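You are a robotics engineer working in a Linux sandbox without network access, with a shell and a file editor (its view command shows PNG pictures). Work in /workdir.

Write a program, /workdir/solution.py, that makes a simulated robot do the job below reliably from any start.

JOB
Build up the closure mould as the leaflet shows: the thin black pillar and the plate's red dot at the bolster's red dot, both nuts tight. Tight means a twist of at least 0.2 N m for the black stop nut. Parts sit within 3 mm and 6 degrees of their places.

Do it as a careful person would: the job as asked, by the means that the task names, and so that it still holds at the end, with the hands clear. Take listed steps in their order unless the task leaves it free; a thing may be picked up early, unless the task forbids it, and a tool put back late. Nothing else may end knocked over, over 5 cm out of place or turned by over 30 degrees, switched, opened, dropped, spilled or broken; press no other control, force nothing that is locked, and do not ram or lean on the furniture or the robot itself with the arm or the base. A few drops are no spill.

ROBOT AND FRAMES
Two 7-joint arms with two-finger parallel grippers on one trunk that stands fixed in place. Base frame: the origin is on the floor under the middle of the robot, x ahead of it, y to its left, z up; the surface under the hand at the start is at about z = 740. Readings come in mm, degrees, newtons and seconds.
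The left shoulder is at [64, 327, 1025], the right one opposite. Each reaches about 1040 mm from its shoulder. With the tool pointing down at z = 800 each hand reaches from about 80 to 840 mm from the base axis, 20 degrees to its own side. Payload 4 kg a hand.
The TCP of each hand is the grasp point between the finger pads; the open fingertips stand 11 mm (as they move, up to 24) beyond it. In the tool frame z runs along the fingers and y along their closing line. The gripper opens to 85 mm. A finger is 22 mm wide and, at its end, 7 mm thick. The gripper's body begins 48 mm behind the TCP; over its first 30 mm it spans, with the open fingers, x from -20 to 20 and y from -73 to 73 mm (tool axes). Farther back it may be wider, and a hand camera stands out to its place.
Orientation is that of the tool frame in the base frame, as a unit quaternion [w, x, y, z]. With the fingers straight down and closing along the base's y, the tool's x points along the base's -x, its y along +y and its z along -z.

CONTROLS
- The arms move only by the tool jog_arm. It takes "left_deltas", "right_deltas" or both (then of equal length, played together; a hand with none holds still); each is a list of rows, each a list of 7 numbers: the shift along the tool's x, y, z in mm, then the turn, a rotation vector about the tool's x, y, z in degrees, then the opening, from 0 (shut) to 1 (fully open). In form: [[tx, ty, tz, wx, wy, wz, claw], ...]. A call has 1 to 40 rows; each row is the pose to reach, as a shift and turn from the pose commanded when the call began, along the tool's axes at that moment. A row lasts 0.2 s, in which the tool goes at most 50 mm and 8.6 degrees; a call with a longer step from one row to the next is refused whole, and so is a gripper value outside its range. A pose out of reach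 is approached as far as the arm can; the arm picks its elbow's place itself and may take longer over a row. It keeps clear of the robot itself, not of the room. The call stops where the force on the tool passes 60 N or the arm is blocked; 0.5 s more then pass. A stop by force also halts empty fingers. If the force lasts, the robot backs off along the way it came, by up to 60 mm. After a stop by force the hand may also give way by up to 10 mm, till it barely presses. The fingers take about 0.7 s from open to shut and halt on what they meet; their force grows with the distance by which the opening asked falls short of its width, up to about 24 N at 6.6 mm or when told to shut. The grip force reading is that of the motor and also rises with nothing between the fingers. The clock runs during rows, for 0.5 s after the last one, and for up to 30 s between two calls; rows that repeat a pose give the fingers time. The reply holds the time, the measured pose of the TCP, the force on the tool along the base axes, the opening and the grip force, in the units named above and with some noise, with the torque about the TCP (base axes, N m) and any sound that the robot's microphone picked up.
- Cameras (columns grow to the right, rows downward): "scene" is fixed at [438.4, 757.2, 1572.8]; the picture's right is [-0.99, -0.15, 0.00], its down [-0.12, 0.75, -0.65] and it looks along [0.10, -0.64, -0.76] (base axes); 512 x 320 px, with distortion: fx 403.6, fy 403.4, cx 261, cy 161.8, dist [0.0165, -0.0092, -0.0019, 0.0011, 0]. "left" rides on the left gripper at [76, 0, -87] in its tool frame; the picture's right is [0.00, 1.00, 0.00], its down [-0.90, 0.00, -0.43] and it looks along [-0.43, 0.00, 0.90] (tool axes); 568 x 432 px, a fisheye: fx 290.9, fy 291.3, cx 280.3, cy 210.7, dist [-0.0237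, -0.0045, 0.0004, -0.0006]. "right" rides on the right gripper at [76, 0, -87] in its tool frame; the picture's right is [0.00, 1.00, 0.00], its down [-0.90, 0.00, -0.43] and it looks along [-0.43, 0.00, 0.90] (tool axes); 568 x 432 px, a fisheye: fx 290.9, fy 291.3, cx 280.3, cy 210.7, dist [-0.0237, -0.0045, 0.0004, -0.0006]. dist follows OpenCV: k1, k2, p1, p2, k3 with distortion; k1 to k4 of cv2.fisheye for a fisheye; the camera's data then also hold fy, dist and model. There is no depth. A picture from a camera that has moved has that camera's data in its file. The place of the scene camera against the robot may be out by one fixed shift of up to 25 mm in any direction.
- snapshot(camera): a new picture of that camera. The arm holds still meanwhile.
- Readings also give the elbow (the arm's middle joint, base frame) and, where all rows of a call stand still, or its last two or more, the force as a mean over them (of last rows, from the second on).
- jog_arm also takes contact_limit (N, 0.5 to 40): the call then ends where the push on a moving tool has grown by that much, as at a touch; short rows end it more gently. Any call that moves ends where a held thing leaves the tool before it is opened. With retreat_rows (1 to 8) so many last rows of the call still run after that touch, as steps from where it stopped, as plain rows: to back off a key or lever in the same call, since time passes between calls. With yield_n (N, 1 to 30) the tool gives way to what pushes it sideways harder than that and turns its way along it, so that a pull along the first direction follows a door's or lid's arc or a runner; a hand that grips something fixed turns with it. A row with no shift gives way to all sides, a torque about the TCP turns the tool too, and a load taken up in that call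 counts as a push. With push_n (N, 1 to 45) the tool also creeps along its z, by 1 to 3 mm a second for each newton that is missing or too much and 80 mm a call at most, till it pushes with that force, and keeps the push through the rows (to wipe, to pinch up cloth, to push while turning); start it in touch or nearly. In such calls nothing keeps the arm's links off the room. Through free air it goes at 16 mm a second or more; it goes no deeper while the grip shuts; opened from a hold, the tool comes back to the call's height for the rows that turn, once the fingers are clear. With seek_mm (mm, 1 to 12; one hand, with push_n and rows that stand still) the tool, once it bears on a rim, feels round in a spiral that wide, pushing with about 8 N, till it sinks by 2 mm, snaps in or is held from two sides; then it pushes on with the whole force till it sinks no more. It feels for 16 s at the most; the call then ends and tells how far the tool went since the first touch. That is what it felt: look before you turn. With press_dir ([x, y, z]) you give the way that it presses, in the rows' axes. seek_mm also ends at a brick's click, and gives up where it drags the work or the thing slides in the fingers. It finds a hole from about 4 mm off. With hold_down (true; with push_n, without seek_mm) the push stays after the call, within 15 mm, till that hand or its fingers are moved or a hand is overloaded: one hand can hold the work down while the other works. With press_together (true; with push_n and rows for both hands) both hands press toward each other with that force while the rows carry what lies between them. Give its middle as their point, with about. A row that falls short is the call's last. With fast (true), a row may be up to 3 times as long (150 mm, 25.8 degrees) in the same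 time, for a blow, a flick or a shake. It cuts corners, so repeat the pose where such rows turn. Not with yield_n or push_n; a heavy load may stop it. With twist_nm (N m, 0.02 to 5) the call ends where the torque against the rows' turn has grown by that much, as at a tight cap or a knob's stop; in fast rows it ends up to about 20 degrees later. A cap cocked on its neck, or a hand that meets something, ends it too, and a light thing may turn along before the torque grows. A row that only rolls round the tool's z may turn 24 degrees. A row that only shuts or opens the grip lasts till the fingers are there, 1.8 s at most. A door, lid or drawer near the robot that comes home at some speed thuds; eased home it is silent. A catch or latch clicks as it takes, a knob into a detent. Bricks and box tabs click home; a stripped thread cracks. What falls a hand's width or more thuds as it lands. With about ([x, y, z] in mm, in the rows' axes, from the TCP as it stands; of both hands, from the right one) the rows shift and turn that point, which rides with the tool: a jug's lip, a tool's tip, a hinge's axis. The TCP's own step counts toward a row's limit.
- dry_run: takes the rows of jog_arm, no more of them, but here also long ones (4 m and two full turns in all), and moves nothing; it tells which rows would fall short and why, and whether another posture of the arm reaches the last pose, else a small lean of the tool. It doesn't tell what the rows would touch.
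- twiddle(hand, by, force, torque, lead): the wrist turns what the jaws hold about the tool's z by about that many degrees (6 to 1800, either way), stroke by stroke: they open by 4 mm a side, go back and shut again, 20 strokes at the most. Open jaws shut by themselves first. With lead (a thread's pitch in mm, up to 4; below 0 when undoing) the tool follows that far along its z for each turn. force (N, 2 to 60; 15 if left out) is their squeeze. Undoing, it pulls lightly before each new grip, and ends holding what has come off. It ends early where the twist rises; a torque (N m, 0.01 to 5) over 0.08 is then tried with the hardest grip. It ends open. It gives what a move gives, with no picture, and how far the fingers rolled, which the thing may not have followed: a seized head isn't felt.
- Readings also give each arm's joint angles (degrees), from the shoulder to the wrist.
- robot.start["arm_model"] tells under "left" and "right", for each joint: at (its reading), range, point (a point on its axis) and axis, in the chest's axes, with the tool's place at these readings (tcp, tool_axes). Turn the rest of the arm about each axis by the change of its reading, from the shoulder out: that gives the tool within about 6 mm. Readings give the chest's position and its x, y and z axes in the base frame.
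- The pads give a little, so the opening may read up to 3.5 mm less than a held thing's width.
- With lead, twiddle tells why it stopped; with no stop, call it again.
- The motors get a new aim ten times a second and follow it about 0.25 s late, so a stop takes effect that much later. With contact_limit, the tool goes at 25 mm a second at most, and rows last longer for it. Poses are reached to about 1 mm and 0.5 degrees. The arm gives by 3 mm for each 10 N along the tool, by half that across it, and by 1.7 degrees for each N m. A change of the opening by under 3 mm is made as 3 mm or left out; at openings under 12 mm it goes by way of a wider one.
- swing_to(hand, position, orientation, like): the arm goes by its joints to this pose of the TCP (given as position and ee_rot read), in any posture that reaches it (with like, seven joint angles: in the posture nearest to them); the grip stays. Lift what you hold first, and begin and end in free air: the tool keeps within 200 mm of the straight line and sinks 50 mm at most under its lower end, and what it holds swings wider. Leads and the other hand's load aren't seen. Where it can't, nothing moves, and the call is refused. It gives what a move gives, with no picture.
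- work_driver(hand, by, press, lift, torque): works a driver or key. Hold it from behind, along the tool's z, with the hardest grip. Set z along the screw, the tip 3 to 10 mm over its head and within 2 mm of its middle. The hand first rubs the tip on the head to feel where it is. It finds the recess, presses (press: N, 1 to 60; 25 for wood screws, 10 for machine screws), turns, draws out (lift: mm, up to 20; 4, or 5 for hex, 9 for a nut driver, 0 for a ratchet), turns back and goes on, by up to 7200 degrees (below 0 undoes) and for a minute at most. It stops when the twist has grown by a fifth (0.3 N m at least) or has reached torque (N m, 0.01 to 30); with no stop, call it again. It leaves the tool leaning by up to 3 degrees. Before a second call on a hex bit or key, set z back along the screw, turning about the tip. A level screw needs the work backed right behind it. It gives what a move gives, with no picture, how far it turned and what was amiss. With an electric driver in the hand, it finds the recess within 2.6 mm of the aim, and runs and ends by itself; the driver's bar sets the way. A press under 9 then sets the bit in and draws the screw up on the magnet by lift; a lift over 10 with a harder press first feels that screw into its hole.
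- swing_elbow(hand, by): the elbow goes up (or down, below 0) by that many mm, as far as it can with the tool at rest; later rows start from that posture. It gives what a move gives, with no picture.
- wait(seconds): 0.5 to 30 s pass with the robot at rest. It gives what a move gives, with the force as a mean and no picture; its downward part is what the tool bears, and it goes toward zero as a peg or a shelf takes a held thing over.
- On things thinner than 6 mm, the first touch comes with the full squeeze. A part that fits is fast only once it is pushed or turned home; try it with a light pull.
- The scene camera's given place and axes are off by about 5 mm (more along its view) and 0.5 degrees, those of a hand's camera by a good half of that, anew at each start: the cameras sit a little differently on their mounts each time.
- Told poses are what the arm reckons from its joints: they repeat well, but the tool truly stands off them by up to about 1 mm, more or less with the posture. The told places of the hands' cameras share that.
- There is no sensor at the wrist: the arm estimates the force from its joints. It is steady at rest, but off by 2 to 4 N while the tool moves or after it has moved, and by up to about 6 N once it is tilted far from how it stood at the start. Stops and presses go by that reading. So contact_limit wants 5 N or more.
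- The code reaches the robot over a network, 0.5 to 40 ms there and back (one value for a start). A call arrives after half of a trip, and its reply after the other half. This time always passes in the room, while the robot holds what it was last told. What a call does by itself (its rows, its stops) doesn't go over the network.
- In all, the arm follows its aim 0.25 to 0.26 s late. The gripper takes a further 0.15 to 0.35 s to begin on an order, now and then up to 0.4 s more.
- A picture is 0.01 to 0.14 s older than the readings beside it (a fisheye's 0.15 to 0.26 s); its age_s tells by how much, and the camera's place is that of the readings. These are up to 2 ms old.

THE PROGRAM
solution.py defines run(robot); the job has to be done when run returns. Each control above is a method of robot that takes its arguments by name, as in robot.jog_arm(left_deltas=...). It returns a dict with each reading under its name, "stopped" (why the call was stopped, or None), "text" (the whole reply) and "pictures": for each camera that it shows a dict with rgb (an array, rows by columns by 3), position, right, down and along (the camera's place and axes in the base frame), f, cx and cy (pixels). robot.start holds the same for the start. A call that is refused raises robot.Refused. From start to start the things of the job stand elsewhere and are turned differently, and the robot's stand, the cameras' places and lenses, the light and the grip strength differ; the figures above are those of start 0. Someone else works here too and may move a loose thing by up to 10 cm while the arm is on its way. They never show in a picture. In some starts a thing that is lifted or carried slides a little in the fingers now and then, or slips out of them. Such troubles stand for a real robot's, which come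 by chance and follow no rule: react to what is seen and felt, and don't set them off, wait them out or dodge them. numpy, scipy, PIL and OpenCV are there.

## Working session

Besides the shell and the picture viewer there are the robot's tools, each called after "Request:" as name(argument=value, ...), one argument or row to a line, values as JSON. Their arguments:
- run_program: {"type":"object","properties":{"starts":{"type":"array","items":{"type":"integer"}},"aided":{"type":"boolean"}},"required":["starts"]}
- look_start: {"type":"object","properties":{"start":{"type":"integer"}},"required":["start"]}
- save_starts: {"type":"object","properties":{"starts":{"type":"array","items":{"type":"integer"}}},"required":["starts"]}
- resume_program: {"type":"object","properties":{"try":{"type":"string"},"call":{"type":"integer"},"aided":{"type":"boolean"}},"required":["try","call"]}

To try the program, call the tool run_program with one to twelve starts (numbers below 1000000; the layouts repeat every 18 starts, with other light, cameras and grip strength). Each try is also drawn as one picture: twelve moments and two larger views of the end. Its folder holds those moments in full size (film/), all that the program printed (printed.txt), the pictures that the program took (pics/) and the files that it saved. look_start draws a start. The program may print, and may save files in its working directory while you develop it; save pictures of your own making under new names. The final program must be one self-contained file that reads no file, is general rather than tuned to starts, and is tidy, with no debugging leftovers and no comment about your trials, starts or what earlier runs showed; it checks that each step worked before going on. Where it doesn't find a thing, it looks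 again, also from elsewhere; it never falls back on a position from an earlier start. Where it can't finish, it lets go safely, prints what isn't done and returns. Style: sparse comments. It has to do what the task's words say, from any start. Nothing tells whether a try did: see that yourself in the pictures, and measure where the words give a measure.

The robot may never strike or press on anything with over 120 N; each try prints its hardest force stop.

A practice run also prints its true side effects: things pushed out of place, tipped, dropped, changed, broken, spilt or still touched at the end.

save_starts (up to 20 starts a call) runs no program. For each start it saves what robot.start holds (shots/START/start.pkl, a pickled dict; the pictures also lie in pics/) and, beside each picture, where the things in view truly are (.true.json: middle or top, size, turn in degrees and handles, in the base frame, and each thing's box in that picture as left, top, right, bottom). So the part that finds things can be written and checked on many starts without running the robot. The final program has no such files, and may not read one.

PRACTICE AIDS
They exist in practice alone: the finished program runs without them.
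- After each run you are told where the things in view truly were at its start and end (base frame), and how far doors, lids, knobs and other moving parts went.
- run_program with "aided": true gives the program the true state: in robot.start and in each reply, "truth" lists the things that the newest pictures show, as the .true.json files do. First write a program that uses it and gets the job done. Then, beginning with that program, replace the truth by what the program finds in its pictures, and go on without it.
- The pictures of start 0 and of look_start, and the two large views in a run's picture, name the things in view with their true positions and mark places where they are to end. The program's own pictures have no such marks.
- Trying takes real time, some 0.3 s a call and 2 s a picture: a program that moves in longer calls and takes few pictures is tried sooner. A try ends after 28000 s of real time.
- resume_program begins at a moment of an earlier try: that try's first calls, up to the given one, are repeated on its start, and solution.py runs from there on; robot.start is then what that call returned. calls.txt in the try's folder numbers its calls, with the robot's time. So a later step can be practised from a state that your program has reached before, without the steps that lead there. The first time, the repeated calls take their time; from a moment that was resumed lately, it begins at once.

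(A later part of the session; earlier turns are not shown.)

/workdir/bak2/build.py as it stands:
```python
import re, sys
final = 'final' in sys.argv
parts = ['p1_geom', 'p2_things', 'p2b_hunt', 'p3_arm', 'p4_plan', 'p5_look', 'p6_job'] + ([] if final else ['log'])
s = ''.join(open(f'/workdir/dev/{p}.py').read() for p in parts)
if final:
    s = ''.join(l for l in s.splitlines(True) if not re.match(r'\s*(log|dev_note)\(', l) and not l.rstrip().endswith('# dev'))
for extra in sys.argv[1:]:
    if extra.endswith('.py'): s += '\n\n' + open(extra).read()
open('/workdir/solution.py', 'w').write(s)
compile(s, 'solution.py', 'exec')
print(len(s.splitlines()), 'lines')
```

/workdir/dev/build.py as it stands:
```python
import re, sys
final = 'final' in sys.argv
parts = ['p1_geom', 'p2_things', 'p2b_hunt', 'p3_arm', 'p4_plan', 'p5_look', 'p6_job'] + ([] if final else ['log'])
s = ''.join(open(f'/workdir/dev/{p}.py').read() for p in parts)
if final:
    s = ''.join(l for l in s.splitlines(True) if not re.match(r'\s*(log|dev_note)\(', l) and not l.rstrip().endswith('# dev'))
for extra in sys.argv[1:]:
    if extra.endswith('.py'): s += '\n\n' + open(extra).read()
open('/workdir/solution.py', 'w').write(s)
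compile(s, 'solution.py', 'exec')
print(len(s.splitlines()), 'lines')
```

```bash
cd /workdir; python - <<'E'
import cv2,glob,numpy as np,os
ims=[]
for d,ns in (('120',[109,115,117,122,196,198,202,207]),('131',[326,335,342,358])):
    for n in ns:
        f=glob.glob(f'runs/021_start{d}/pics/{n:03d}_*.png')[0]
        im=cv2.imread(f)[30:390,70:500].copy(); cv2.putText(im,f'{d}/{n}',(5,25),0,.8,(0,255,255),2); ims.append(im)
cv2.imwrite('v/a.png',np.vstack([np.hstack(ims[k:k+4]) for k in range(0,12,4)]))
E
```

```text
(no output)
```

View /workdir/v/a.png

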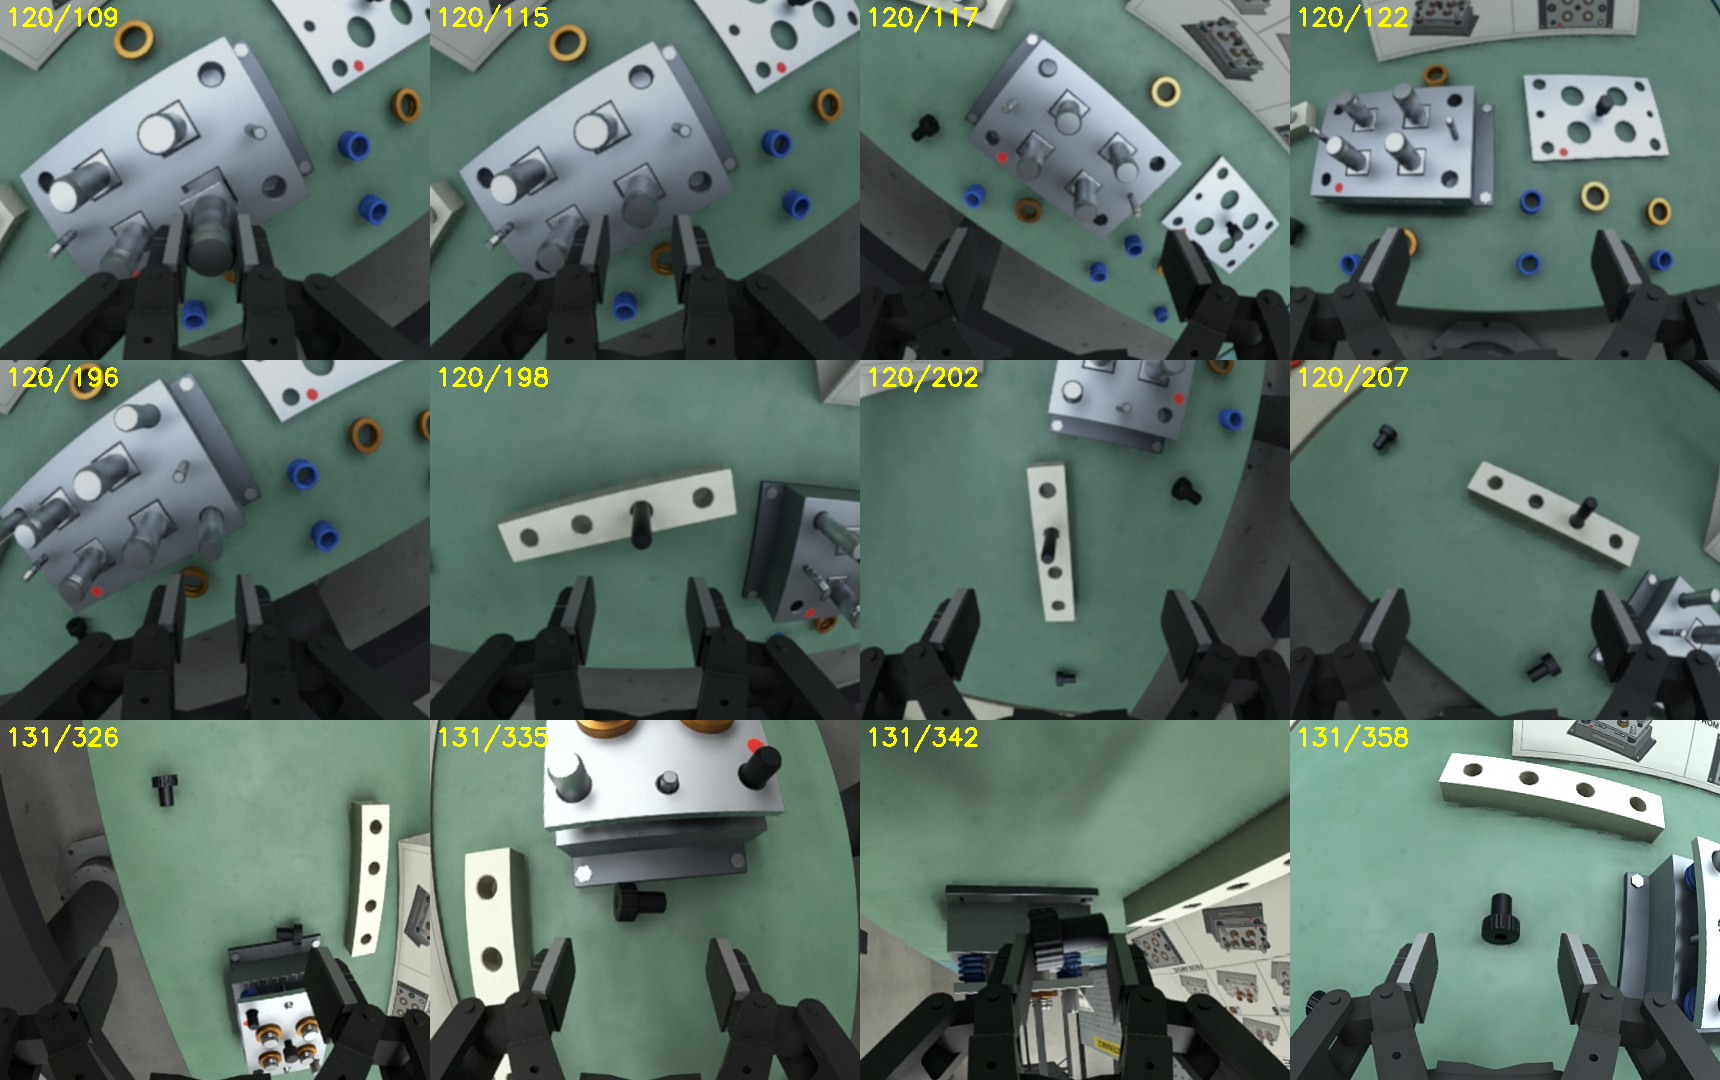

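```bash
cd /workdir/dev; python build.py
```

```text
1952 lines
```

Request:
run_program(
  starts=[120,132,133,134,135,136,137,138,139,140,141,142],
  aided=true,
)

```text
start 120: the program ran to its end; ended at 1119 s after 378 calls; force stops 0; side effects: none; picture: runs/022_start120/film.png
truly, at the start (base frame, mm): thin black pillar middle [633.0, 302.0, 787.0], turned -77.0 degrees; die spring middle [527.0, -93.0, 752.0], turned -79.0 degrees; guide pillar middle [645.0, 252.0, 787.0], turned -77.0 degrees; die spring middle [448.0, 122.0, 752.0], turned -77.0 degrees; guide pillar middle [609.0, 403.0, 787.0], turned -77.0 degrees; die spring middle [451.0, -256.0, 752.0], turned 54.0 degrees; guide pillar middle [621.0, 353.0, 787.0], turned -77.0 degrees; die spring middle [458.0, -89.0, 752.0], turned -48.0 degrees; mould core middle [656.0, 490.0, 776.0], turned 2.0 degrees; stripper ring middle [702.0, 31.0, 748.0], turned -104.0 degrees; mould core middle [678.0, 168.0, 776.0], turned 145.0 degrees; stripper ring middle [533.0, -169.0, 748.0], turned 140.0 degrees; mould core middle [783.0, 311.0, 776.0], turned -155.0 degrees; stripper ring middle [478.0, 54.0, 748.0], turned -39.0 degrees; mould core middle [467.0, 171.0, 776.0], turned -88.0 degrees; stripper ring middle [512.0, -257.0, 748.0], turned -132.0 degrees
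truly, at the end (base frame, mm): thin black pillar middle [544.0, 146.0, 808.0], turned -92.0 degrees; guide pillar middle [636.0, -6.0, 808.0], turned -92.0 degrees; die spring middle [544.0, -6.0, 804.0], turned -77.0 degrees; guide pillar middle [544.0, -6.0, 808.0], turned -122.0 degrees; die spring middle [637.0, -6.0, 804.0], turned 69.0 degrees; guide pillar middle [636.0, 146.0, 808.0], turned -107.0 degrees; mould core middle [563.0, 103.0, 812.0], turned 0.0 degrees; stripper ring middle [563.0, 37.0, 827.0], turned -74.0 degrees; mould core middle [617.0, 37.0, 812.0], turned 90.0 degrees; stripper ring middle [617.0, 103.0, 827.0], turned -161.0 degrees; mould core middle [563.0, 37.0, 812.0], turned 180.0 degrees; stripper ring middle [618.0, 37.0, 827.0], turned -99.0 degrees; mould core middle [617.0, 103.0, 812.0], turned -89.0 degrees; stripper ring middle [563.0, 103.0, 827.0], turned -161.0 degrees; stripper plate middle [590.0, 70.0, 838.0], turned -90.0 degrees; black stop nut middle [590.0, -10.0, 843.0], turned 74.0 degrees
The mould is built up and both nuts are tight.

start 132: the program ran to its end; ended at 1254 s after 360 calls; force stops 0; side effects: none; picture: runs/022_start132/film.png
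truly, at the start (base frame, mm): thin black pillar middle [636.0, 354.0, 787.0], turned -94.0 degrees; die spring middle [486.0, 200.0, 752.0], turned -21.0 degrees; guide pillar middle [632.0, 302.0, 787.0], turned -94.0 degrees; die spring middle [430.0, -251.0, 752.0], turned 131.0 degrees; guide pillar middle [644.0, 458.0, 787.0], turned -94.0 degrees; die spring middle [479.0, -333.0, 752.0], turned 92.0 degrees; guide pillar middle [640.0, 406.0, 787.0], turned -94.0 degrees; die spring middle [474.0, -384.0, 752.0], turned -40.0 degrees; mould core middle [519.0, 276.0, 776.0], turned 23.0 degrees; stripper ring middle [444.0, -42.0, 748.0], turned 73.0 degrees; mould core middle [710.0, 260.0, 776.0], turned -157.0 degrees; stripper ring middle [496.0, 132.0, 748.0], turned 102.0 degrees; mould core middle [706.0, 17.0, 776.0], turned 102.0 degrees; stripper ring middle [507.0, -249.0, 748.0], turned -60.0 degrees; mould core middle [677.0, 87.0, 776.0], turned -122.0 degrees; stripper ring middle [551.0, -149.0, 748.0], turned -3.0 degrees
truly, at the end (base frame, mm): thin black pillar middle [544.0, 146.0, 808.0], turned -109.0 degrees; guide pillar middle [636.0, 146.0, 808.0], turned -125.0 degrees; guide pillar middle [636.0, -6.0, 808.0], turned -139.0 degrees; die spring middle [637.0, -6.0, 804.0], turned 17.0 degrees; guide pillar middle [544.0, -6.0, 808.0], turned -125.0 degrees; die spring middle [544.0, -6.0, 804.0], turned 5.0 degrees; mould core middle [563.0, 103.0, 812.0], turned 1.0 degrees; stripper ring middle [564.0, 103.0, 827.0], turned 88.0 degrees; mould core middle [617.0, 103.0, 812.0], turned -179.0 degrees; stripper ring middle [618.0, 103.0, 827.0], turned 117.0 degrees; mould core middle [563.0, 37.0, 812.0], turned 90.0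 degrees; stripper ring middle [563.0, 37.0, 827.0], turned -45.0 degrees; mould core middle [617.0, 37.0, 812.0], turned 180.0 degrees; stripper ring middle [618.0, 37.0, 827.0], turned 13.0 degrees; stripper plate middle [590.0, 71.0, 838.0], turned -90.0 degrees; black stop nut middle [590.0, -10.0, 843.0], turned 143.0 degrees
Looking again: the fingers did not close on the nut.
The mould is built up and both nuts are tight.

start 133: the program ran to its end; ended at 1226 s after 408 calls; force stops 0; side effects: none; picture: runs/022_start133/film.png
truly, at the start (base frame, mm): thin black pillar middle [757.0, 304.0, 787.0], turned -111.0 degrees; die spring middle [791.0, -72.0, 752.0], turned 166.0 degrees; guide pillar middle [738.0, 256.0, 787.0], turned -111.0 degrees; die spring middle [609.0, -493.0, 752.0], turned 79.0 degrees; guide pillar middle [795.0, 401.0, 787.0], turned -111.0 degrees; die spring middle [598.0, -124.0, 752.0], turned -166.0 degrees; guide pillar middle [776.0, 353.0, 787.0], turned -111.0 degrees; die spring middle [740.0, -462.0, 752.0], turned 86.0 degrees; mould core middle [573.0, 173.0, 776.0], turned 134.0 degrees; stripper ring middle [547.0, -114.0, 748.0], turned 86.0 degrees; mould core middle [657.0, 242.0, 776.0], turned -44.0 degrees; stripper ring middle [588.0, 29.0, 748.0], turned -56.0 degrees; mould core middle [649.0, 172.0, 776.0], turned 81.0 degrees; stripper ring middle [605.0, -340.0, 748.0], turned 127.0 degrees; mould core middle [600.0, 308.0, 776.0], turned -158.0 degrees; stripper ring middle [539.0, -331.0, 748.0], turned -173.0 degrees
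truly, at the end (base frame, mm): thin black pillar middle [644.0, 96.0, 808.0], turned -126.0 degrees; die spring middle [645.0, -56.0, 804.0], turned -90.0 degrees; guide pillar middle [736.0, 96.0, 808.0], turned -126.0 degrees; die spring middle [737.0, -55.0, 804.0], turned 109.0 degrees; guide pillar middle [736.0, -56.0, 808.0], turned -127.0 degrees; die spring middle [645.0, 96.0, 804.0], turned 179.0 degrees; guide pillar middle [644.0, -56.0, 808.0], turned -141.0 degrees; mould core middle [717.0, -13.0, 812.0], turned 91.0 degrees; stripper ring middle [663.0, 52.0, 827.0], turned 101.0 degrees; mould core middle [663.0, -13.0, 812.0], turned -89.0 degrees; stripper ring middle [718.0, 53.0, 827.0], turned -41.0 degrees; mould core middle [717.0, 53.0, 812.0], turned 90.0 degrees; stripper ring middle [717.0, -13.0, 827.0], turned 68.0 degrees; mould core middle [663.0, 53.0, 812.0], turned 179.0 degrees; stripper ring middle [664.0, -13.0, 827.0], turned -68.0 degrees; stripper plate middle [690.0, 20.0, 838.0], turned -90.0 degrees
The mould is built up and both nuts are tight.

start 134: the program ran to its end; ended at 1115 s after 367 calls; force stops 0; side effects: none; picture: runs/022_start134/film.png
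truly, at the start (base frame, mm): thin black pillar middle [588.0, 260.0, 787.0], turned -99.0 degrees; die spring middle [469.0, -35.0, 752.0], turned -131.0 degrees; guide pillar middle [579.0, 208.0, 787.0], turned -99.0 degrees; die spring middle [492.0, -473.0, 752.0], turned -80.0 degrees; guide pillar middle [605.0, 362.0, 787.0], turned -99.0 degrees; die spring middle [751.0, -53.0, 752.0], turned -27.0 degrees; guide pillar middle [596.0, 311.0, 787.0], turned -99.0 degrees; die spring middle [458.0, -371.0, 752.0], turned -117.0 degrees; mould core middle [530.0, 489.0, 776.0], turned -130.0 degrees; stripper ring middle [542.0, -303.0, 748.0], turned 38.0 degrees; mould core middle [775.0, 284.0, 776.0], turned -24.0 degrees; stripper ring middle [527.0, -231.0, 748.0], turned -165.0 degrees; mould core middle [693.0, 336.0, 776.0], turned -77.0 degrees; stripper ring middle [458.0, -93.0, 748.0], turned 145.0 degrees; mould core middle [444.0, 72.0, 776.0], turned 129.0 degrees; stripper ring middle [637.0, -176.0, 748.0], turned 81.0 degrees
truly, at the end (base frame, mm): thin black pillar middle [544.0, 96.0, 809.0], turned -129.0 degrees; guide pillar middle [636.0, 96.0, 808.0], turned -114.0 degrees; die spring middle [636.0, -56.0, 804.0], turned -111.0 degrees; guide pillar middle [544.0, -56.0, 808.0], turned -129.0 degrees; guide pillar middle [636.0, -56.0, 808.0], turned -129.0 degrees; die spring middle [545.0, -56.0, 804.0], turned -72.0 degrees; mould core middle [563.0, 53.0, 812.0], turned 179.0 degrees; stripper ring middle [618.0, -13.0, 827.0], turned 23.0 degrees; mould core middle [563.0, -13.0, 812.0], turned -90.0 degrees; stripper ring middle [564.0, -13.0, 827.0], turned -150.0 degrees; mould core middle [617.0, 53.0, 812.0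], turned -90.0 degrees; stripper ring middle [618.0, 53.0, 827.0], turned -155.0 degrees; mould core middle [617.0, -13.0, 812.0], turned 91.0 degrees; stripper ring middle [563.0, 53.0, 827.0], turned 51.0 degrees; stripper plate middle [591.0, 20.0, 838.0], turned -90.0 degrees; black stop nut middle [590.0, -60.0, 843.0], turned 91.0 degrees
Looking again: the fingers did not close on the plate.
The mould is built up and both nuts are tight.

start 135: the program ran to its end; ended at 891 s after 371 calls; force stops 0; side effects: none; picture: runs/022_start135/film.png
truly, at the start (base frame, mm): thin black pillar middle [437.0, 685.0, 787.0], turned -27.0 degrees; die spring middle [764.0, 93.0, 752.0], turned 111.0 degrees; guide pillar middle [483.0, 662.0, 787.0], turned -27.0 degrees; die spring middle [767.0, 395.0, 752.0], turned -47.0 degrees; guide pillar middle [345.0, 733.0, 787.0], turned -27.0 degrees; die spring middle [754.0, 242.0, 752.0], turned -50.0 degrees; guide pillar middle [391.0, 709.0, 787.0], turned -27.0 degrees; die spring middle [710.0, 310.0, 752.0], turned -167.0 degrees; mould core middle [309.0, 514.0, 776.0], turned -104.0 degrees; stripper ring middle [587.0, 267.0, 748.0], turned -92.0 degrees; mould core middle [298.0, 619.0, 776.0], turned -132.0 degrees; stripper ring middle [869.0, 238.0, 748.0], turned -104.0 degrees; mould core middle [502.0, 548.0, 776.0], turned 18.0 degrees; stripper ring middle [705.0, 155.0, 748.0], turned 121.0 degrees; mould core middle [757.0, 489.0, 776.0], turned -23.0 degrees; stripper ring middle [816.0, 69.0, 748.0], turned 125.0 degrees
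truly, at the end (base frame, mm): thin black pillar middle [529.0, 453.0, 808.0], turned -57.0 degrees; die spring middle [637.0, 346.0, 804.0], turned -174.0 degrees; guide pillar middle [637.0, 345.0, 808.0], turned -57.0 degrees; die spring middle [702.0, 409.0, 804.0], turned -62.0 degrees; guide pillar middle [702.0, 410.0, 808.0], turned -87.0 degrees; die spring middle [594.0, 517.0, 804.0], turned 40.0 degrees; guide pillar middle [594.0, 517.0, 808.0], turned -58.0 degrees; die spring middle [530.0, 452.0, 804.0], turned -152.0 degrees; mould core middle [658.0, 427.0, 812.0], turned -136.0 degrees; stripper ring middle [587.0, 267.0, 748.0], turned -92.0 degrees; mould core middle [611.0, 474.0, 812.0], turned -135.0 degrees; stripper ring middle [869.0, 238.0, 748.0], turned -104.0 degrees; mould core middle [573.0, 436.0, 812.0], turned 44.0 degrees; stripper ring middle [705.0, 155.0, 748.0], turned 121.0 degrees; mould core middle [620.0, 389.0, 812.0], turned -45.0 degrees; stripper ring middle [816.0, 69.0, 748.0], turned 125.0 degrees
Looking again: the fingers did not close on the plate.
Looking again: the plate had to be pushed clear.
Looking again: the plate had to be pushed clear.
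Looking again: the plate had to be pushed clear.
Looking again: the plate had to be pushed clear.
Looking again: there is no way to take the plate to its place.
Looking again: there is no way to take the plate to its place.
Looking again: there is no way to take the plate to its place.
Looking again: the plate had to be pushed clear.
Looking again: there is no way to take the plate to its place.
Looking again: there is no way to take the plate to its place.
Looking again: there is no way to take the plate to its place.
Looking again: there is no way to take the plate to its place.
Looking again: there is no way to take the plate to its place.
Looking again: there is no way to take the plate to its place.
Looking again: there is no way to take the plate to its place.
Looking again: there is no way to take the plate to its place.
Looking again: there is no way to take the plate to its place.
Looking again: there is no way to take the plate to its place.
Stopped: a plate cannot be brought into its place. Not built in: 1 plate, 4 ring, 2 nut.

start 136: the program ran to its end; ended at 1145 s after 377 calls; force stops 0; side effects: none; picture: runs/022_start136/film.png
truly, at the start (base frame, mm): thin black pillar middle [650.0, 290.0, 787.0], turned -106.0 degrees; die spring middle [477.0, -417.0, 752.0], turned -102.0 degrees; guide pillar middle [636.0, 240.0, 787.0], turned -106.0 degrees; die spring middle [444.0, -162.0, 752.0], turned 145.0 degrees; guide pillar middle [678.0, 390.0, 787.0], turned -106.0 degrees; die spring middle [495.0, -123.0, 752.0], turned 54.0 degrees; guide pillar middle [664.0, 340.0, 787.0], turned -106.0 degrees; die spring middle [505.0, -196.0, 752.0], turned 90.0 degrees; mould core middle [505.0, 125.0, 776.0],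 turned 119.0 degrees; stripper ring middle [461.0, -251.0, 748.0], turned 151.0 degrees; mould core middle [467.0, 190.0, 776.0], turned 50.0 degrees; stripper ring middle [462.0, 5.0, 748.0], turned -90.0 degrees; mould core middle [620.0, 470.0, 776.0], turned -139.0 degrees; stripper ring middle [532.0, -321.0, 748.0], turned 112.0 degrees; mould core middle [710.0, -39.0, 776.0], turned -104.0 degrees; stripper ring middle [441.0, -57.0, 748.0], turned 157.0 degrees
truly, at the end (base frame, mm): thin black pillar middle [544.0, 146.0, 808.0], turned -120.0 degrees; die spring middle [544.0, -6.0, 804.0], turned -42.0 degrees; guide pillar middle [544.0, -6.0, 808.0], turned -121.0 degrees; guide pillar middle [636.0, -6.0, 808.0], turned -135.0 degrees; guide pillar middle [636.0, 146.0, 808.0], turned -136.0 degrees; die spring middle [637.0, -6.0, 804.0], turned 90.0 degrees; mould core middle [617.0, 37.0, 812.0], turned 91.0 degrees; stripper ring middle [618.0, 37.0, 827.0], turned -180.0 degrees; mould core middle [617.0, 103.0, 812.0], turned 89.0 degrees; stripper ring middle [618.0, 103.0, 827.0], turned -30.0 degrees; mould core middle [563.0, 103.0, 812.0], turned -179.0 degrees; stripper ring middle [564.0, 37.0, 827.0], turned 142.0 degrees; mould core middle [563.0, 37.0, 812.0], turned -90.0 degrees; stripper ring middle [563.0, 102.0, 827.0], turned 172.0 degrees; stripper plate middle [590.0, 70.0, 838.0], turned -90.0 degrees; black stop nut middle [590.0, -10.0, 843.0], turned 67.0 degrees
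The mould is built up and both nuts are tight.

start 137: the program ran to its end; ended at 1287 s after 450 calls; force stops 0; side effects: none; picture: runs/022_start137/film.png
truly, at the start (base frame, mm): thin black pillar middle [614.0, 163.0, 787.0], turned -87.0 degrees; die spring middle [649.0, -18.0, 752.0], turned -92.0 degrees; guide pillar middle [617.0, 111.0, 787.0], turned -87.0 degrees; die spring middle [495.0, -429.0, 752.0], turned 136.0 degrees; guide pillar middle [610.0, 267.0, 787.0], turned -87.0 degrees; die spring middle [429.0, -316.0, 752.0], turned -119.0 degrees; guide pillar middle [612.0, 215.0, 787.0], turned -87.0 degrees; die spring middle [653.0, -83.0, 752.0], turned -31.0 degrees; mould core middle [453.0, 415.0, 776.0], turned -98.0 degrees; stripper ring middle [394.0, -65.0, 748.0], turned -171.0 degrees; mould core middle [753.0, 266.0, 776.0], turned -68.0 degrees; stripper ring middle [504.0, -305.0, 748.0], turned 62.0 degrees; mould core middle [535.0, 315.0, 776.0], turned -23.0 degrees; stripper ring middle [614.0, -269.0, 748.0], turned -168.0 degrees; mould core middle [424.0, -137.0, 776.0], turned 48.0 degrees; stripper ring middle [428.0, -258.0, 748.0], turned 179.0 degrees
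truly, at the end (base frame, mm): thin black pillar middle [494.0, -4.0, 808.0], turned -103.0 degrees; die spring middle [494.0, -155.0, 804.0], turned 172.0 degrees; guide pillar middle [494.0, -156.0, 808.0], turned -133.0 degrees; guide pillar middle [586.0, -156.0, 808.0], turned -163.0 degrees; die spring middle [586.0, -156.0, 804.0], turned -179.0 degrees; guide pillar middle [586.0, -4.0, 808.0], turned -102.0 degrees; mould core middle [513.0, -113.0, 812.0], turned -180.0 degrees; stripper ring middle [567.0, -112.0, 827.0], turned 129.0 degrees; mould core middle [567.0, -113.0, 812.0], turned -90.0 degrees; stripper ring middle [567.0, -47.0, 827.0], turned 92.0 degrees; mould core middle [513.0, -47.0, 812.0], turned -90.0 degrees; stripper ring middle [514.0, -47.0, 827.0], turned 178.0 degrees; mould core middle [567.0, -47.0, 812.0], turned 91.0 degrees; stripper ring middle [514.0, -113.0, 827.0], turned -106.0 degrees; stripper plate middle [540.0, -80.0, 838.0], turned -90.0 degrees; black stop nut middle [540.0, -160.0, 843.0], turned 113.0 degrees
Looking again: the spring slipped out of the fingers.
Looking again: the fingers did not close on the spring.
The mould is built up and both nuts are tight.

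start 138: the program ran to its end; ended at 1303 s after 375 calls; force stops 0; side effects: none; picture: runs/022_start138/film.png
truly, at the start (base frame, mm): thin black pillar middle [633.0, 302.0, 787.0], turned -77.0 degrees; die spring middle [527.0, -93.0, 752.0], turned -79.0 degrees; guide pillar middle [645.0, 252.0, 787.0], turned -77.0 degrees; die spring middle [448.0, 122.0, 752.0], turned -77.0 degrees; guide pillar middle [609.0, 403.0, 787.0], turned -77.0 degrees; die spring middle [451.0, -256.0, 752.0], turned 54.0 degrees; guide pillar middle [621.0, 353.0, 787.0], turned -77.0 degrees; die spring middle [458.0, -89.0, 752.0], turned -48.0 degrees; mould core middle [656.0, 490.0, 776.0], turned 2.0 degrees; stripper ring middle [702.0, 31.0, 748.0], turned -104.0 degrees; mould core middle [678.0, 168.0, 776.0], turned 145.0 degrees; stripper ring middle [533.0, -169.0, 748.0], turned 140.0 degrees; mould core middle [783.0, 311.0, 776.0], turned -155.0 degrees; stripper ring middle [478.0, 54.0, 748.0], turned -39.0 degrees; mould core middle [467.0, 171.0, 776.0], turned -88.0 degrees; stripper ring middle [512.0, -257.0, 748.0], turned -132.0 degrees
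truly, at the end (base frame, mm): thin black pillar middle [544.0, 146.0, 809.0], turned -92.0 degrees; die spring middle [545.0, 145.0, 804.0], turned -79.0 degrees; guide pillar middle [544.0, -6.0, 808.0], turned -107.0 degrees; die spring middle [545.0, -6.0, 804.0], turned -78.0 degrees; guide pillar middle [636.0, -6.0, 808.0], turned -122.0 degrees; die spring middle [637.0, -7.0, 804.0], turned 69.0 degrees; guide pillar middle [636.0, 146.0, 808.0], turned -106.0 degrees; mould core middle [617.0, 103.0, 812.0], turned 0.0 degrees; stripper ring middle [563.0, 37.0, 827.0], turned -74.0 degrees; mould core middle [617.0, 37.0, 812.0], turned 90.0 degrees; stripper ring middle [618.0, 103.0, 827.0], turned -160.0 degrees; mould core middle [563.0, 37.0, 812.0], turned -180.0 degrees; stripper ring middle [618.0, 37.0, 827.0], turned -84.0 degrees; mould core middle [563.0, 103.0, 812.0], turned -90.0 degrees; stripper ring middle [563.0, 103.0, 827.0], turned -161.0 degrees; stripper plate middle [591.0, 70.0, 838.0], turned -90.0 degrees
The mould is built up and both nuts are tight.

start 139: the program ran to its end; ended at 1096 s after 411 calls; force stops 0; side effects: none; picture: runs/022_start139/film.png
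truly, at the start (base frame, mm): thin black pillar middle [618.0, 145.0, 787.0], turned -79.0 degrees; die spring middle [505.0, -274.0, 752.0], turned 153.0 degrees; guide pillar middle [628.0, 94.0, 787.0], turned -79.0 degrees; die spring middle [528.0, -360.0, 752.0], turned -178.0 degrees; guide pillar middle [599.0, 247.0, 787.0], turned -79.0 degrees; die spring middle [460.0, -406.0, 752.0], turned -54.0 degrees; guide pillar middle [609.0, 196.0, 787.0], turned -79.0 degrees; die spring middle [675.0, -510.0, 752.0], turned -89.0 degrees; mould core middle [681.0, 354.0, 776.0], turned 112.0 degrees; stripper ring middle [454.0, -97.0, 748.0], turned 15.0 degrees; mould core middle [468.0, 32.0, 776.0], turned 157.0 degrees; stripper ring middle [451.0, -490.0, 748.0], turned -120.0 degrees; mould core middle [507.0, 147.0, 776.0], turned -19.0 degrees; stripper ring middle [702.0, -41.0, 748.0], turned -48.0 degrees; mould core middle [707.0, 238.0, 776.0], turned -87.0 degrees; stripper ring middle [597.0, -576.0, 748.0], turned -113.0 degrees
truly, at the end (base frame, mm): thin black pillar middle [544.0, -4.0, 809.0], turned -94.0 degrees; die spring middle [637.0, -156.0, 804.0], turned 108.0 degrees; guide pillar middle [636.0, -156.0, 808.0], turned -94.0 degrees; guide pillar middle [544.0, -156.0, 809.0], turned -109.0 degrees; die spring middle [544.0, -156.0, 804.0], turned 8.0 degrees; guide pillar middle [636.0, -4.0, 809.0], turned -90.0 degrees; mould core middle [563.0, -47.0, 812.0], turned 91.0 degrees; stripper ring middle [618.0, -47.0, 827.0], turned 16.0 degrees; mould core middle [617.0, -113.0, 812.0], turned -179.0 degrees; stripper ring middle [617.0, -113.0, 827.0], turned -120.0 degrees; mould core middle [563.0, -113.0, 812.0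], turned 0.0 degrees; stripper ring middle [564.0, -113.0, 827.0], turned -33.0 degrees; mould core middle [617.0, -47.0, 812.0], turned -90.0 degrees; stripper ring middle [563.0, -47.0, 827.0], turned -98.0 degrees; stripper plate middle [591.0, -80.0, 838.0], turned -90.0 degrees; black stop nut middle [560.0, 53.0, 761.0], turned -68.0 degrees
Looking again: the nut slipped out of the fingers.
Stopped: a nut is not to be found. Not built in: 1 nut.

start 140: the program ran to its end; ended at 1174 s after 395 calls; force stops 0; side effects: none; picture: runs/022_start140/film.png
truly, at the start (base frame, mm): thin black pillar middle [664.0, 186.0, 787.0], turned -99.0 degrees; die spring middle [689.0, -90.0, 752.0], turned -24.0 degrees; guide pillar middle [656.0, 134.0, 787.0], turned -99.0 degrees; die spring middle [459.0, -138.0, 752.0], turned 35.0 degrees; guide pillar middle [679.0, 289.0, 787.0], turned -99.0 degrees; die spring middle [418.0, -26.0, 752.0], turned 78.0 degrees; guide pillar middle [671.0, 237.0, 787.0], turned -99.0 degrees; die spring middle [437.0, -295.0, 752.0], turned 113.0 degrees; mould core middle [460.0, 92.0, 776.0], turned 0.0 degrees; stripper ring middle [447.0, -379.0, 748.0], turned 145.0 degrees; mould core middle [542.0, 240.0, 776.0], turned -59.0 degrees; stripper ring middle [533.0, -501.0, 748.0], turned -22.0 degrees; mould core middle [591.0, 371.0, 776.0], turned -13.0 degrees; stripper ring middle [538.0, -263.0, 748.0], turned 141.0 degrees; mould core middle [686.0, 382.0, 776.0], turned 40.0 degrees; stripper ring middle [425.0, -205.0, 748.0], turned 4.0 degrees
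truly, at the end (base frame, mm): thin black pillar middle [494.0, 95.0, 809.0], turned -113.0 degrees; die spring middle [586.0, -57.0, 804.0], turned -84.0 degrees; guide pillar middle [586.0, 96.0, 809.0], turned -114.0 degrees; guide pillar middle [586.0, -56.0, 808.0], turned -128.0 degrees; guide pillar middle [494.0, -57.0, 809.0], turned -117.0 degrees; die spring middle [494.0, -57.0, 804.0], turned 158.0 degrees; mould core middle [513.0, -13.0, 812.0], turned 0.0 degrees; stripper ring middle [568.0, -14.0, 827.0], turned 130.0 degrees; mould core middle [567.0, 53.0, 812.0], turned -91.0 degrees; stripper ring middle [513.0, -14.0, 827.0], turned -19.0 degrees; mould core middle [567.0, -13.0, 812.0], turned -91.0 degrees; stripper ring middle [513.0, 52.0, 827.0], turned 110.0 degrees; mould core middle [513.0, 53.0, 812.0], turned 0.0 degrees; stripper ring middle [567.0, 52.0, 827.0], turned 79.0 degrees; stripper plate middle [540.0, 19.0, 838.0], turned -90.0 degrees; black stop nut middle [540.0, -60.0, 843.0], turned 36.0 degrees
Looking again: the core slipped out of the fingers.
Looking again: the ring slipped out of the fingers.
The mould is built up and both nuts are tight.

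start 141: the program ran to its end; ended at 1256 s after 378 calls; force stops 0; side effects: none; picture: runs/022_start141/film.png
truly, at the start (base frame, mm): thin black pillar middle [768.0, 268.0, 787.0], turned -85.0 degrees; die spring middle [846.0, -57.0, 752.0], turned 114.0 degrees; guide pillar middle [772.0, 216.0, 787.0], turned -85.0 degrees; die spring middle [558.0, -132.0, 752.0], turned -45.0 degrees; guide pillar middle [759.0, 372.0, 787.0], turned -85.0 degrees; die spring middle [634.0, -127.0, 752.0], turned -114.0 degrees; guide pillar middle [763.0, 320.0, 787.0], turned -85.0 degrees; die spring middle [551.0, -185.0, 752.0], turned -55.0 degrees; mould core middle [644.0, 447.0, 776.0], turned -7.0 degrees; stripper ring middle [625.0, -190.0, 748.0], turned -100.0 degrees; mould core middle [577.0, -19.0, 776.0], turned 12.0 degrees; stripper ring middle [585.0, -468.0, 748.0], turned 53.0 degrees; mould core middle [583.0, 43.0, 776.0], turned -155.0 degrees; stripper ring middle [649.0, -276.0, 748.0], turned -36.0 degrees; mould core middle [649.0, 212.0, 776.0], turned 103.0 degrees; stripper ring middle [586.0, -313.0, 748.0], turned 14.0 degrees
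truly, at the end (base frame, mm): thin black pillar middle [644.0, 96.0, 808.0], turned -100.0 degrees; die spring middle [644.0, -55.0, 804.0], turned 159.0 degrees; guide pillar middle [736.0, -56.0, 808.0], turned -130.0 degrees; die spring middle [646.0, 95.0, 804.0], turned -45.0 degrees; guide pillar middle [736.0, 96.0, 808.0], turned -100.0 degrees; die spring middle [736.0, -56.0, 804.0], turned -129.0 degrees; guide pillar middle [644.0, -56.0, 808.0], turned -115.0 degrees; mould core middle [663.0, -13.0, 812.0], turned -91.0 degrees; stripper ring middle [718.0, 53.0, 827.0], turned -40.0 degrees; mould core middle [717.0, 53.0, 812.0], turned 0.0 degrees; stripper ring middle [718.0, -12.0, 827.0], turned 128.0 degrees; mould core middle [717.0, -13.0, 812.0], turned 180.0 degrees; stripper ring middle [663.0, 53.0, 827.0], turned -96.0 degrees; mould core middle [663.0, 53.0, 812.0], turned 91.0 degrees; stripper ring middle [664.0, -13.0, 827.0], turned 14.0 degrees; stripper plate middle [690.0, 20.0, 838.0], turned -90.0 degrees
The mould is built up and both nuts are tight.

start 142: the program ran to its end; ended at 1248 s after 413 calls; force stops 0; side effects: none; picture: runs/022_start142/film.png
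truly, at the start (base frame, mm): thin black pillar middle [654.0, 171.0, 787.0], turned -106.0 degrees; die spring middle [659.0, -213.0, 752.0], turned -173.0 degrees; guide pillar middle [639.0, 121.0, 787.0], turned -106.0 degrees; die spring middle [677.0, -297.0, 752.0], turned 17.0 degrees; guide pillar middle [683.0, 271.0, 787.0], turned -106.0 degrees; die spring middle [562.0, -282.0, 752.0], turned 82.0 degrees; guide pillar middle [669.0, 221.0, 787.0], turned -106.0 degrees; die spring middle [441.0, -370.0, 752.0], turned -61.0 degrees; mould core middle [556.0, 214.0, 776.0], turned 43.0 degrees; stripper ring middle [459.0, -35.0, 748.0], turned 84.0 degrees; mould core middle [844.0, 125.0, 776.0], turned -178.0 degrees; stripper ring middle [497.0, -138.0, 748.0], turned 21.0 degrees; mould core middle [435.0, -108.0, 776.0], turned 127.0 degrees; stripper ring middle [426.0, -177.0, 748.0], turned -6.0 degrees; mould core middle [581.0, 369.0, 776.0], turned -155.0 degrees; stripper ring middle [468.0, -513.0, 748.0], turned 161.0 degrees
truly, at the end (base frame, mm): thin black pillar middle [544.0, -4.0, 808.0], turned -122.0 degrees; die spring middle [636.0, -156.0, 804.0], turned -158.0 degrees; guide pillar middle [636.0, -4.0, 808.0], turned -122.0 degrees; die spring middle [636.0, -5.0, 804.0], turned 67.0 degrees; guide pillar middle [636.0, -156.0, 809.0], turned -93.0 degrees; die spring middle [545.0, -5.0, 804.0], turned 38.0 degrees; guide pillar middle [544.0, -156.0, 809.0], turned 105.0 degrees; die spring middle [544.0, -156.0, 804.0], turned -15.0 degrees; mould core middle [617.0, -47.0, 812.0], turned 1.0 degrees; stripper ring middle [618.0, -47.0, 827.0], turned 70.0 degrees; mould core middle [563.0, -113.0, 812.0],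 turned 89.0 degrees; stripper ring middle [618.0, -113.0, 827.0], turned 6.0 degrees; mould core middle [617.0, -113.0, 812.0], turned 90.0 degrees; stripper ring middle [564.0, -113.0, 827.0], turned -5.0 degrees; mould core middle [563.0, -47.0, 812.0], turned -179.0 degrees; stripper ring middle [564.0, -48.0, 827.0], turned 177.0 degrees
Looking again: the pillar slipped out of the fingers.
Looking again: the pillar slipped out of the fingers.
The mould is built up and both nuts are tight.
```

```bash
cd /workdir; grep -n -E "MOVE|ASTRAY|FOUND|DROPPED|searched|review|leaflet|seen plate|  plate" runs/022_start135/log.txt | awk -F: '$1>270' | cut -c1-230 | head -50; echo; n=$(grep -n DROPPED runs/022_start139/log.txt | cut -d: -f1); sed -n "$((n-14)),\$p" runs/022_start139/log.txt | grep -v -E "  mv |route|slot" | cut -c1-260
```

```text
283:[188 408s] MOVE plate left [987.74 281.39 761.86] tilt 0.0 to [314.67 920.94 740.  ] 0.0 cost 5.11 final False swing None pick 7.12 [ -0. -45.   0.] put 14.99 [ -0. -45.   0.]
286:[190 412s]   seen plate [-0.73  0.04 -0.1 ] 0.79 true err 
292:[195 422s] ASTRAY the fingers did not close on the plate
301:[203 430s]   review ring 0.84
302:[203 430s] MOVE push plate left [1104.41  228.96  761.47] [ 75.34 -20.19   0.  ] 5.26
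309:[208 460s] ASTRAY the plate had to be pushed clear
318:[216 469s]   review
319:[216 469s] MOVE push plate left [1122.63  221.45  761.62] [ 62.79 -16.82   0.  ] 5.04
326:[221 495s] ASTRAY the plate had to be pushed clear
335:[229 504s]   review
336:[229 504s] MOVE push plate left [1113.4   224.14  761.52] [ 50.23 -13.46   0.  ] 4.44
343:[234 525s] ASTRAY the plate had to be pushed clear
352:[242 533s]   review
353:[242 533s] MOVE push plate left [1114.64  226.88  761.6 ] [ 37.67 -10.09   0.  ] 4.07
360:[247 553s] ASTRAY the plate had to be pushed clear
369:[255 560s]   review
370:[255 560s] ASTRAY there is no way to take the plate to its place
379:[263 577s]   review
380:[263 577s] ASTRAY there is no way to take the plate to its place
389:[271 593s]   review
390:[271 593s]   plate 740:0.83 740:0.83 740:0.83 740:0.83 740:0.84 783:0.13 800:0.13 809:0.10 814:0.08 828:0.07 839:0.09 849:0.07
391:[271 593s]   FOUND plate [1090.87  234.74  761.22] 0.42 true err 
392:[271 593s] ASTRAY there is no way to take the plate to its place
401:[279 620s]   review
402:[279 620s]   plate 739:0.84 739:0.84 739:0.84 739:0.84 739:0.83 788:0.11 798:0.09 813:0.09 820:0.08 836:0.07 840:0.08 848:0.07
403:[279 620s]   FOUND plate [1090.83  234.96  760.78] 0.58 true err 
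404:[279 620s] MOVE push plate left [1120.07  219.65  760.78] [ 34.55 -18.1    0.  ] 5.8
411:[284 649s] ASTRAY the plate had to be pushed clear
418:[290 656s]   review
419:[290 656s] ASTRAY there is no way to take the plate to its place
428:[298 671s]   review
429:[298 671s] ASTRAY there is no way to take the plate to its place
438:[306 687s]   review
439:[306 687s]   plate 739:0.84 739:0.84 739:0.84 739:0.84 739:0.85 789:0.11 793:0.13 815:0.09 815:0.08 825:0.08 839:0.08 840:0.09
440:[306 687s]   FOUND plate [1102.39  233.77  760.97] 0.47 true err 
441:[306 687s] ASTRAY there is no way to take the plate to its place
450:[314 708s]   review
451:[314 708s]   plate 739:0.67 739:0.68 739:0.67 739:0.67 739:0.69 784:0.11 798:0.12 808:0.09 820:0.09 827:0.08 841:0.09 844:0.09
452:[314 708s]   FOUND plate [1102.37  233.44  760.9 ] 0.48 true err 
453:[314 708s] ASTRAY there is no way to take the plate to its place
462:[322 731s]   review
463:[322 731s]   plate 739:0.85 739:0.85 739:0.85 739:0.85 739:0.85 786:0.12 797:0.10 815:0.09 815:0.08 824:0.07 838:0.08 848:0.06
464:[322 731s]   FOUND plate [1102.53  233.72  760.67] 0.62 true err 
465:[322 731s] ASTRAY there is no way to take the plate to its place
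474:[330 754s]   review
475:[330 754s]   plate 739:0.85 739:0.84 739:0.85 739:0.85 739:0.84 787:0.11 797:0.10 808:0.09 818:0.09 824:0.08 840:0.08 846:0.07
476:[330 754s]   FOUND plate [1102.57  233.64  760.7 ] 0.6 true err 
477:[330 754s] ASTRAY there is no way to take the plate to its place
486:[338 774s]   review
487:[338 774s]   plate 739:0.85 739:0.85 739:0.85 739:0.85 739:0.85 780:0.15 797:0.10 815:0.10 815:0.09 825:0.08 839:0.09 845:0.08

[325 856s]   seen nut [-1.07 -1.2  -0.02] 0.91 true err 
[331 865s]   lowered [829 869 909 933 933 933 933 933 933 925 917] from 955
[333 866s]   text wait 
[333 866s] DROPPED nut [544.27 111.36 805.72]
[334 868s] ASTRAY the nut slipped out of the fingers
[343 889s]   review
[343 889s]   seat nut [80.   0.  86.7] 3.0:0.20 13.4:0.18 False true err 
[343 889s]   hunt nut 6266 0.32+0.72(560,53,761 t158)
[351 914s]   review
[351 914s]   seat nut [80.   0.  86.7] 2.2:0.25 12.2:0.21 False true err 
[351 914s]   hunt nut 3481 0.31+0.50(560,50,762 t168)
[372 959s]   hunt nut 25028
[380 992s]   review
[380 992s]   seat nut [80.   0.  86.7] 3.8:0.15 12.1:0.19 False true err 
[380 992s]   hunt nut 3502 0.31+0.84(559,53,761 t159)
[401 1037s]   hunt nut 24636
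[410 1081s]   review
[410 1081s]   seat nut [80.   0.  86.7] 4.4:0.14 5.5:0.14 False true err 
[410 1081s]   hunt nut 2951 0.40+0.85(558,53,760 t158) 0.33+0.63(561,47,762 t164) 0.36+0.40(562,50,760 t4) 0.31+0.34(558,48,760 t22) 0.29+0.33(561,52,761 t7)
[410 1081s] FAILED Traceback (most recent call last):
  File "solution.py", line 1870, in work
    self.make_move()
    ~~~~~~~~~~~~~~^^
  File "solution.py", line 1845, in make_move
    self.screw_on(arm, seat, on_stud)
    ~~~~~~~~~~~~~^^^^^^^^^^^^^^^^^^^^
  File "solution.py", line 1813, in screw_on
    self.start_nut(arm, seat, on_stud)
    ~~~~~~~~~~~~~~^^^^^^^^^^^^^^^^^^^^
  File "solution.py", line 1787, in start_nut
    p, R = hand_for(arm.held, self.line_up(arm, seat))
                              ~~~~~~~~~~~~^^^^^^^^^^^
  File "solution.py", line 1730, in line_up
    view = self.carry(arm, seat.out_of(mould.p, mould.R), entry + 24)
  File "solution.py", line 1692, in carry
    self.travel(arm, p + height * UP, R)
    ~~~~~~~~~~~^^^^^^^^^^^^^^^^^^^^^^^^^
  File "solution.py", line 1213, in travel
    ~~~~~~~^^^^^^^^^^^^^^^^^^^^^^^^^^^^^^^
  File "solution.py", line 873, in jog
    self.check_grip()
    ~~~~~~~~~~~~~~~^^
  File "solution.py", line 888, in check_grip
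    raise Astray('the %s slipped out of the fingers' % load.kind, load.middle, load.yaw)
<run_path>.Astray: the nut slipped out of the fingers

During handling of the above exception, another exception occurred:

Traceback (most recent call last):
  File "solution.py", line 1894, in run
    job.work()
    ~~~~~~~~^^
  File "solution.py", line 1877, in work
    raise Stuck('a %s is not to be found' % self.open[0].kind)
<run_path>.Stuck: a nut is not to be found
```

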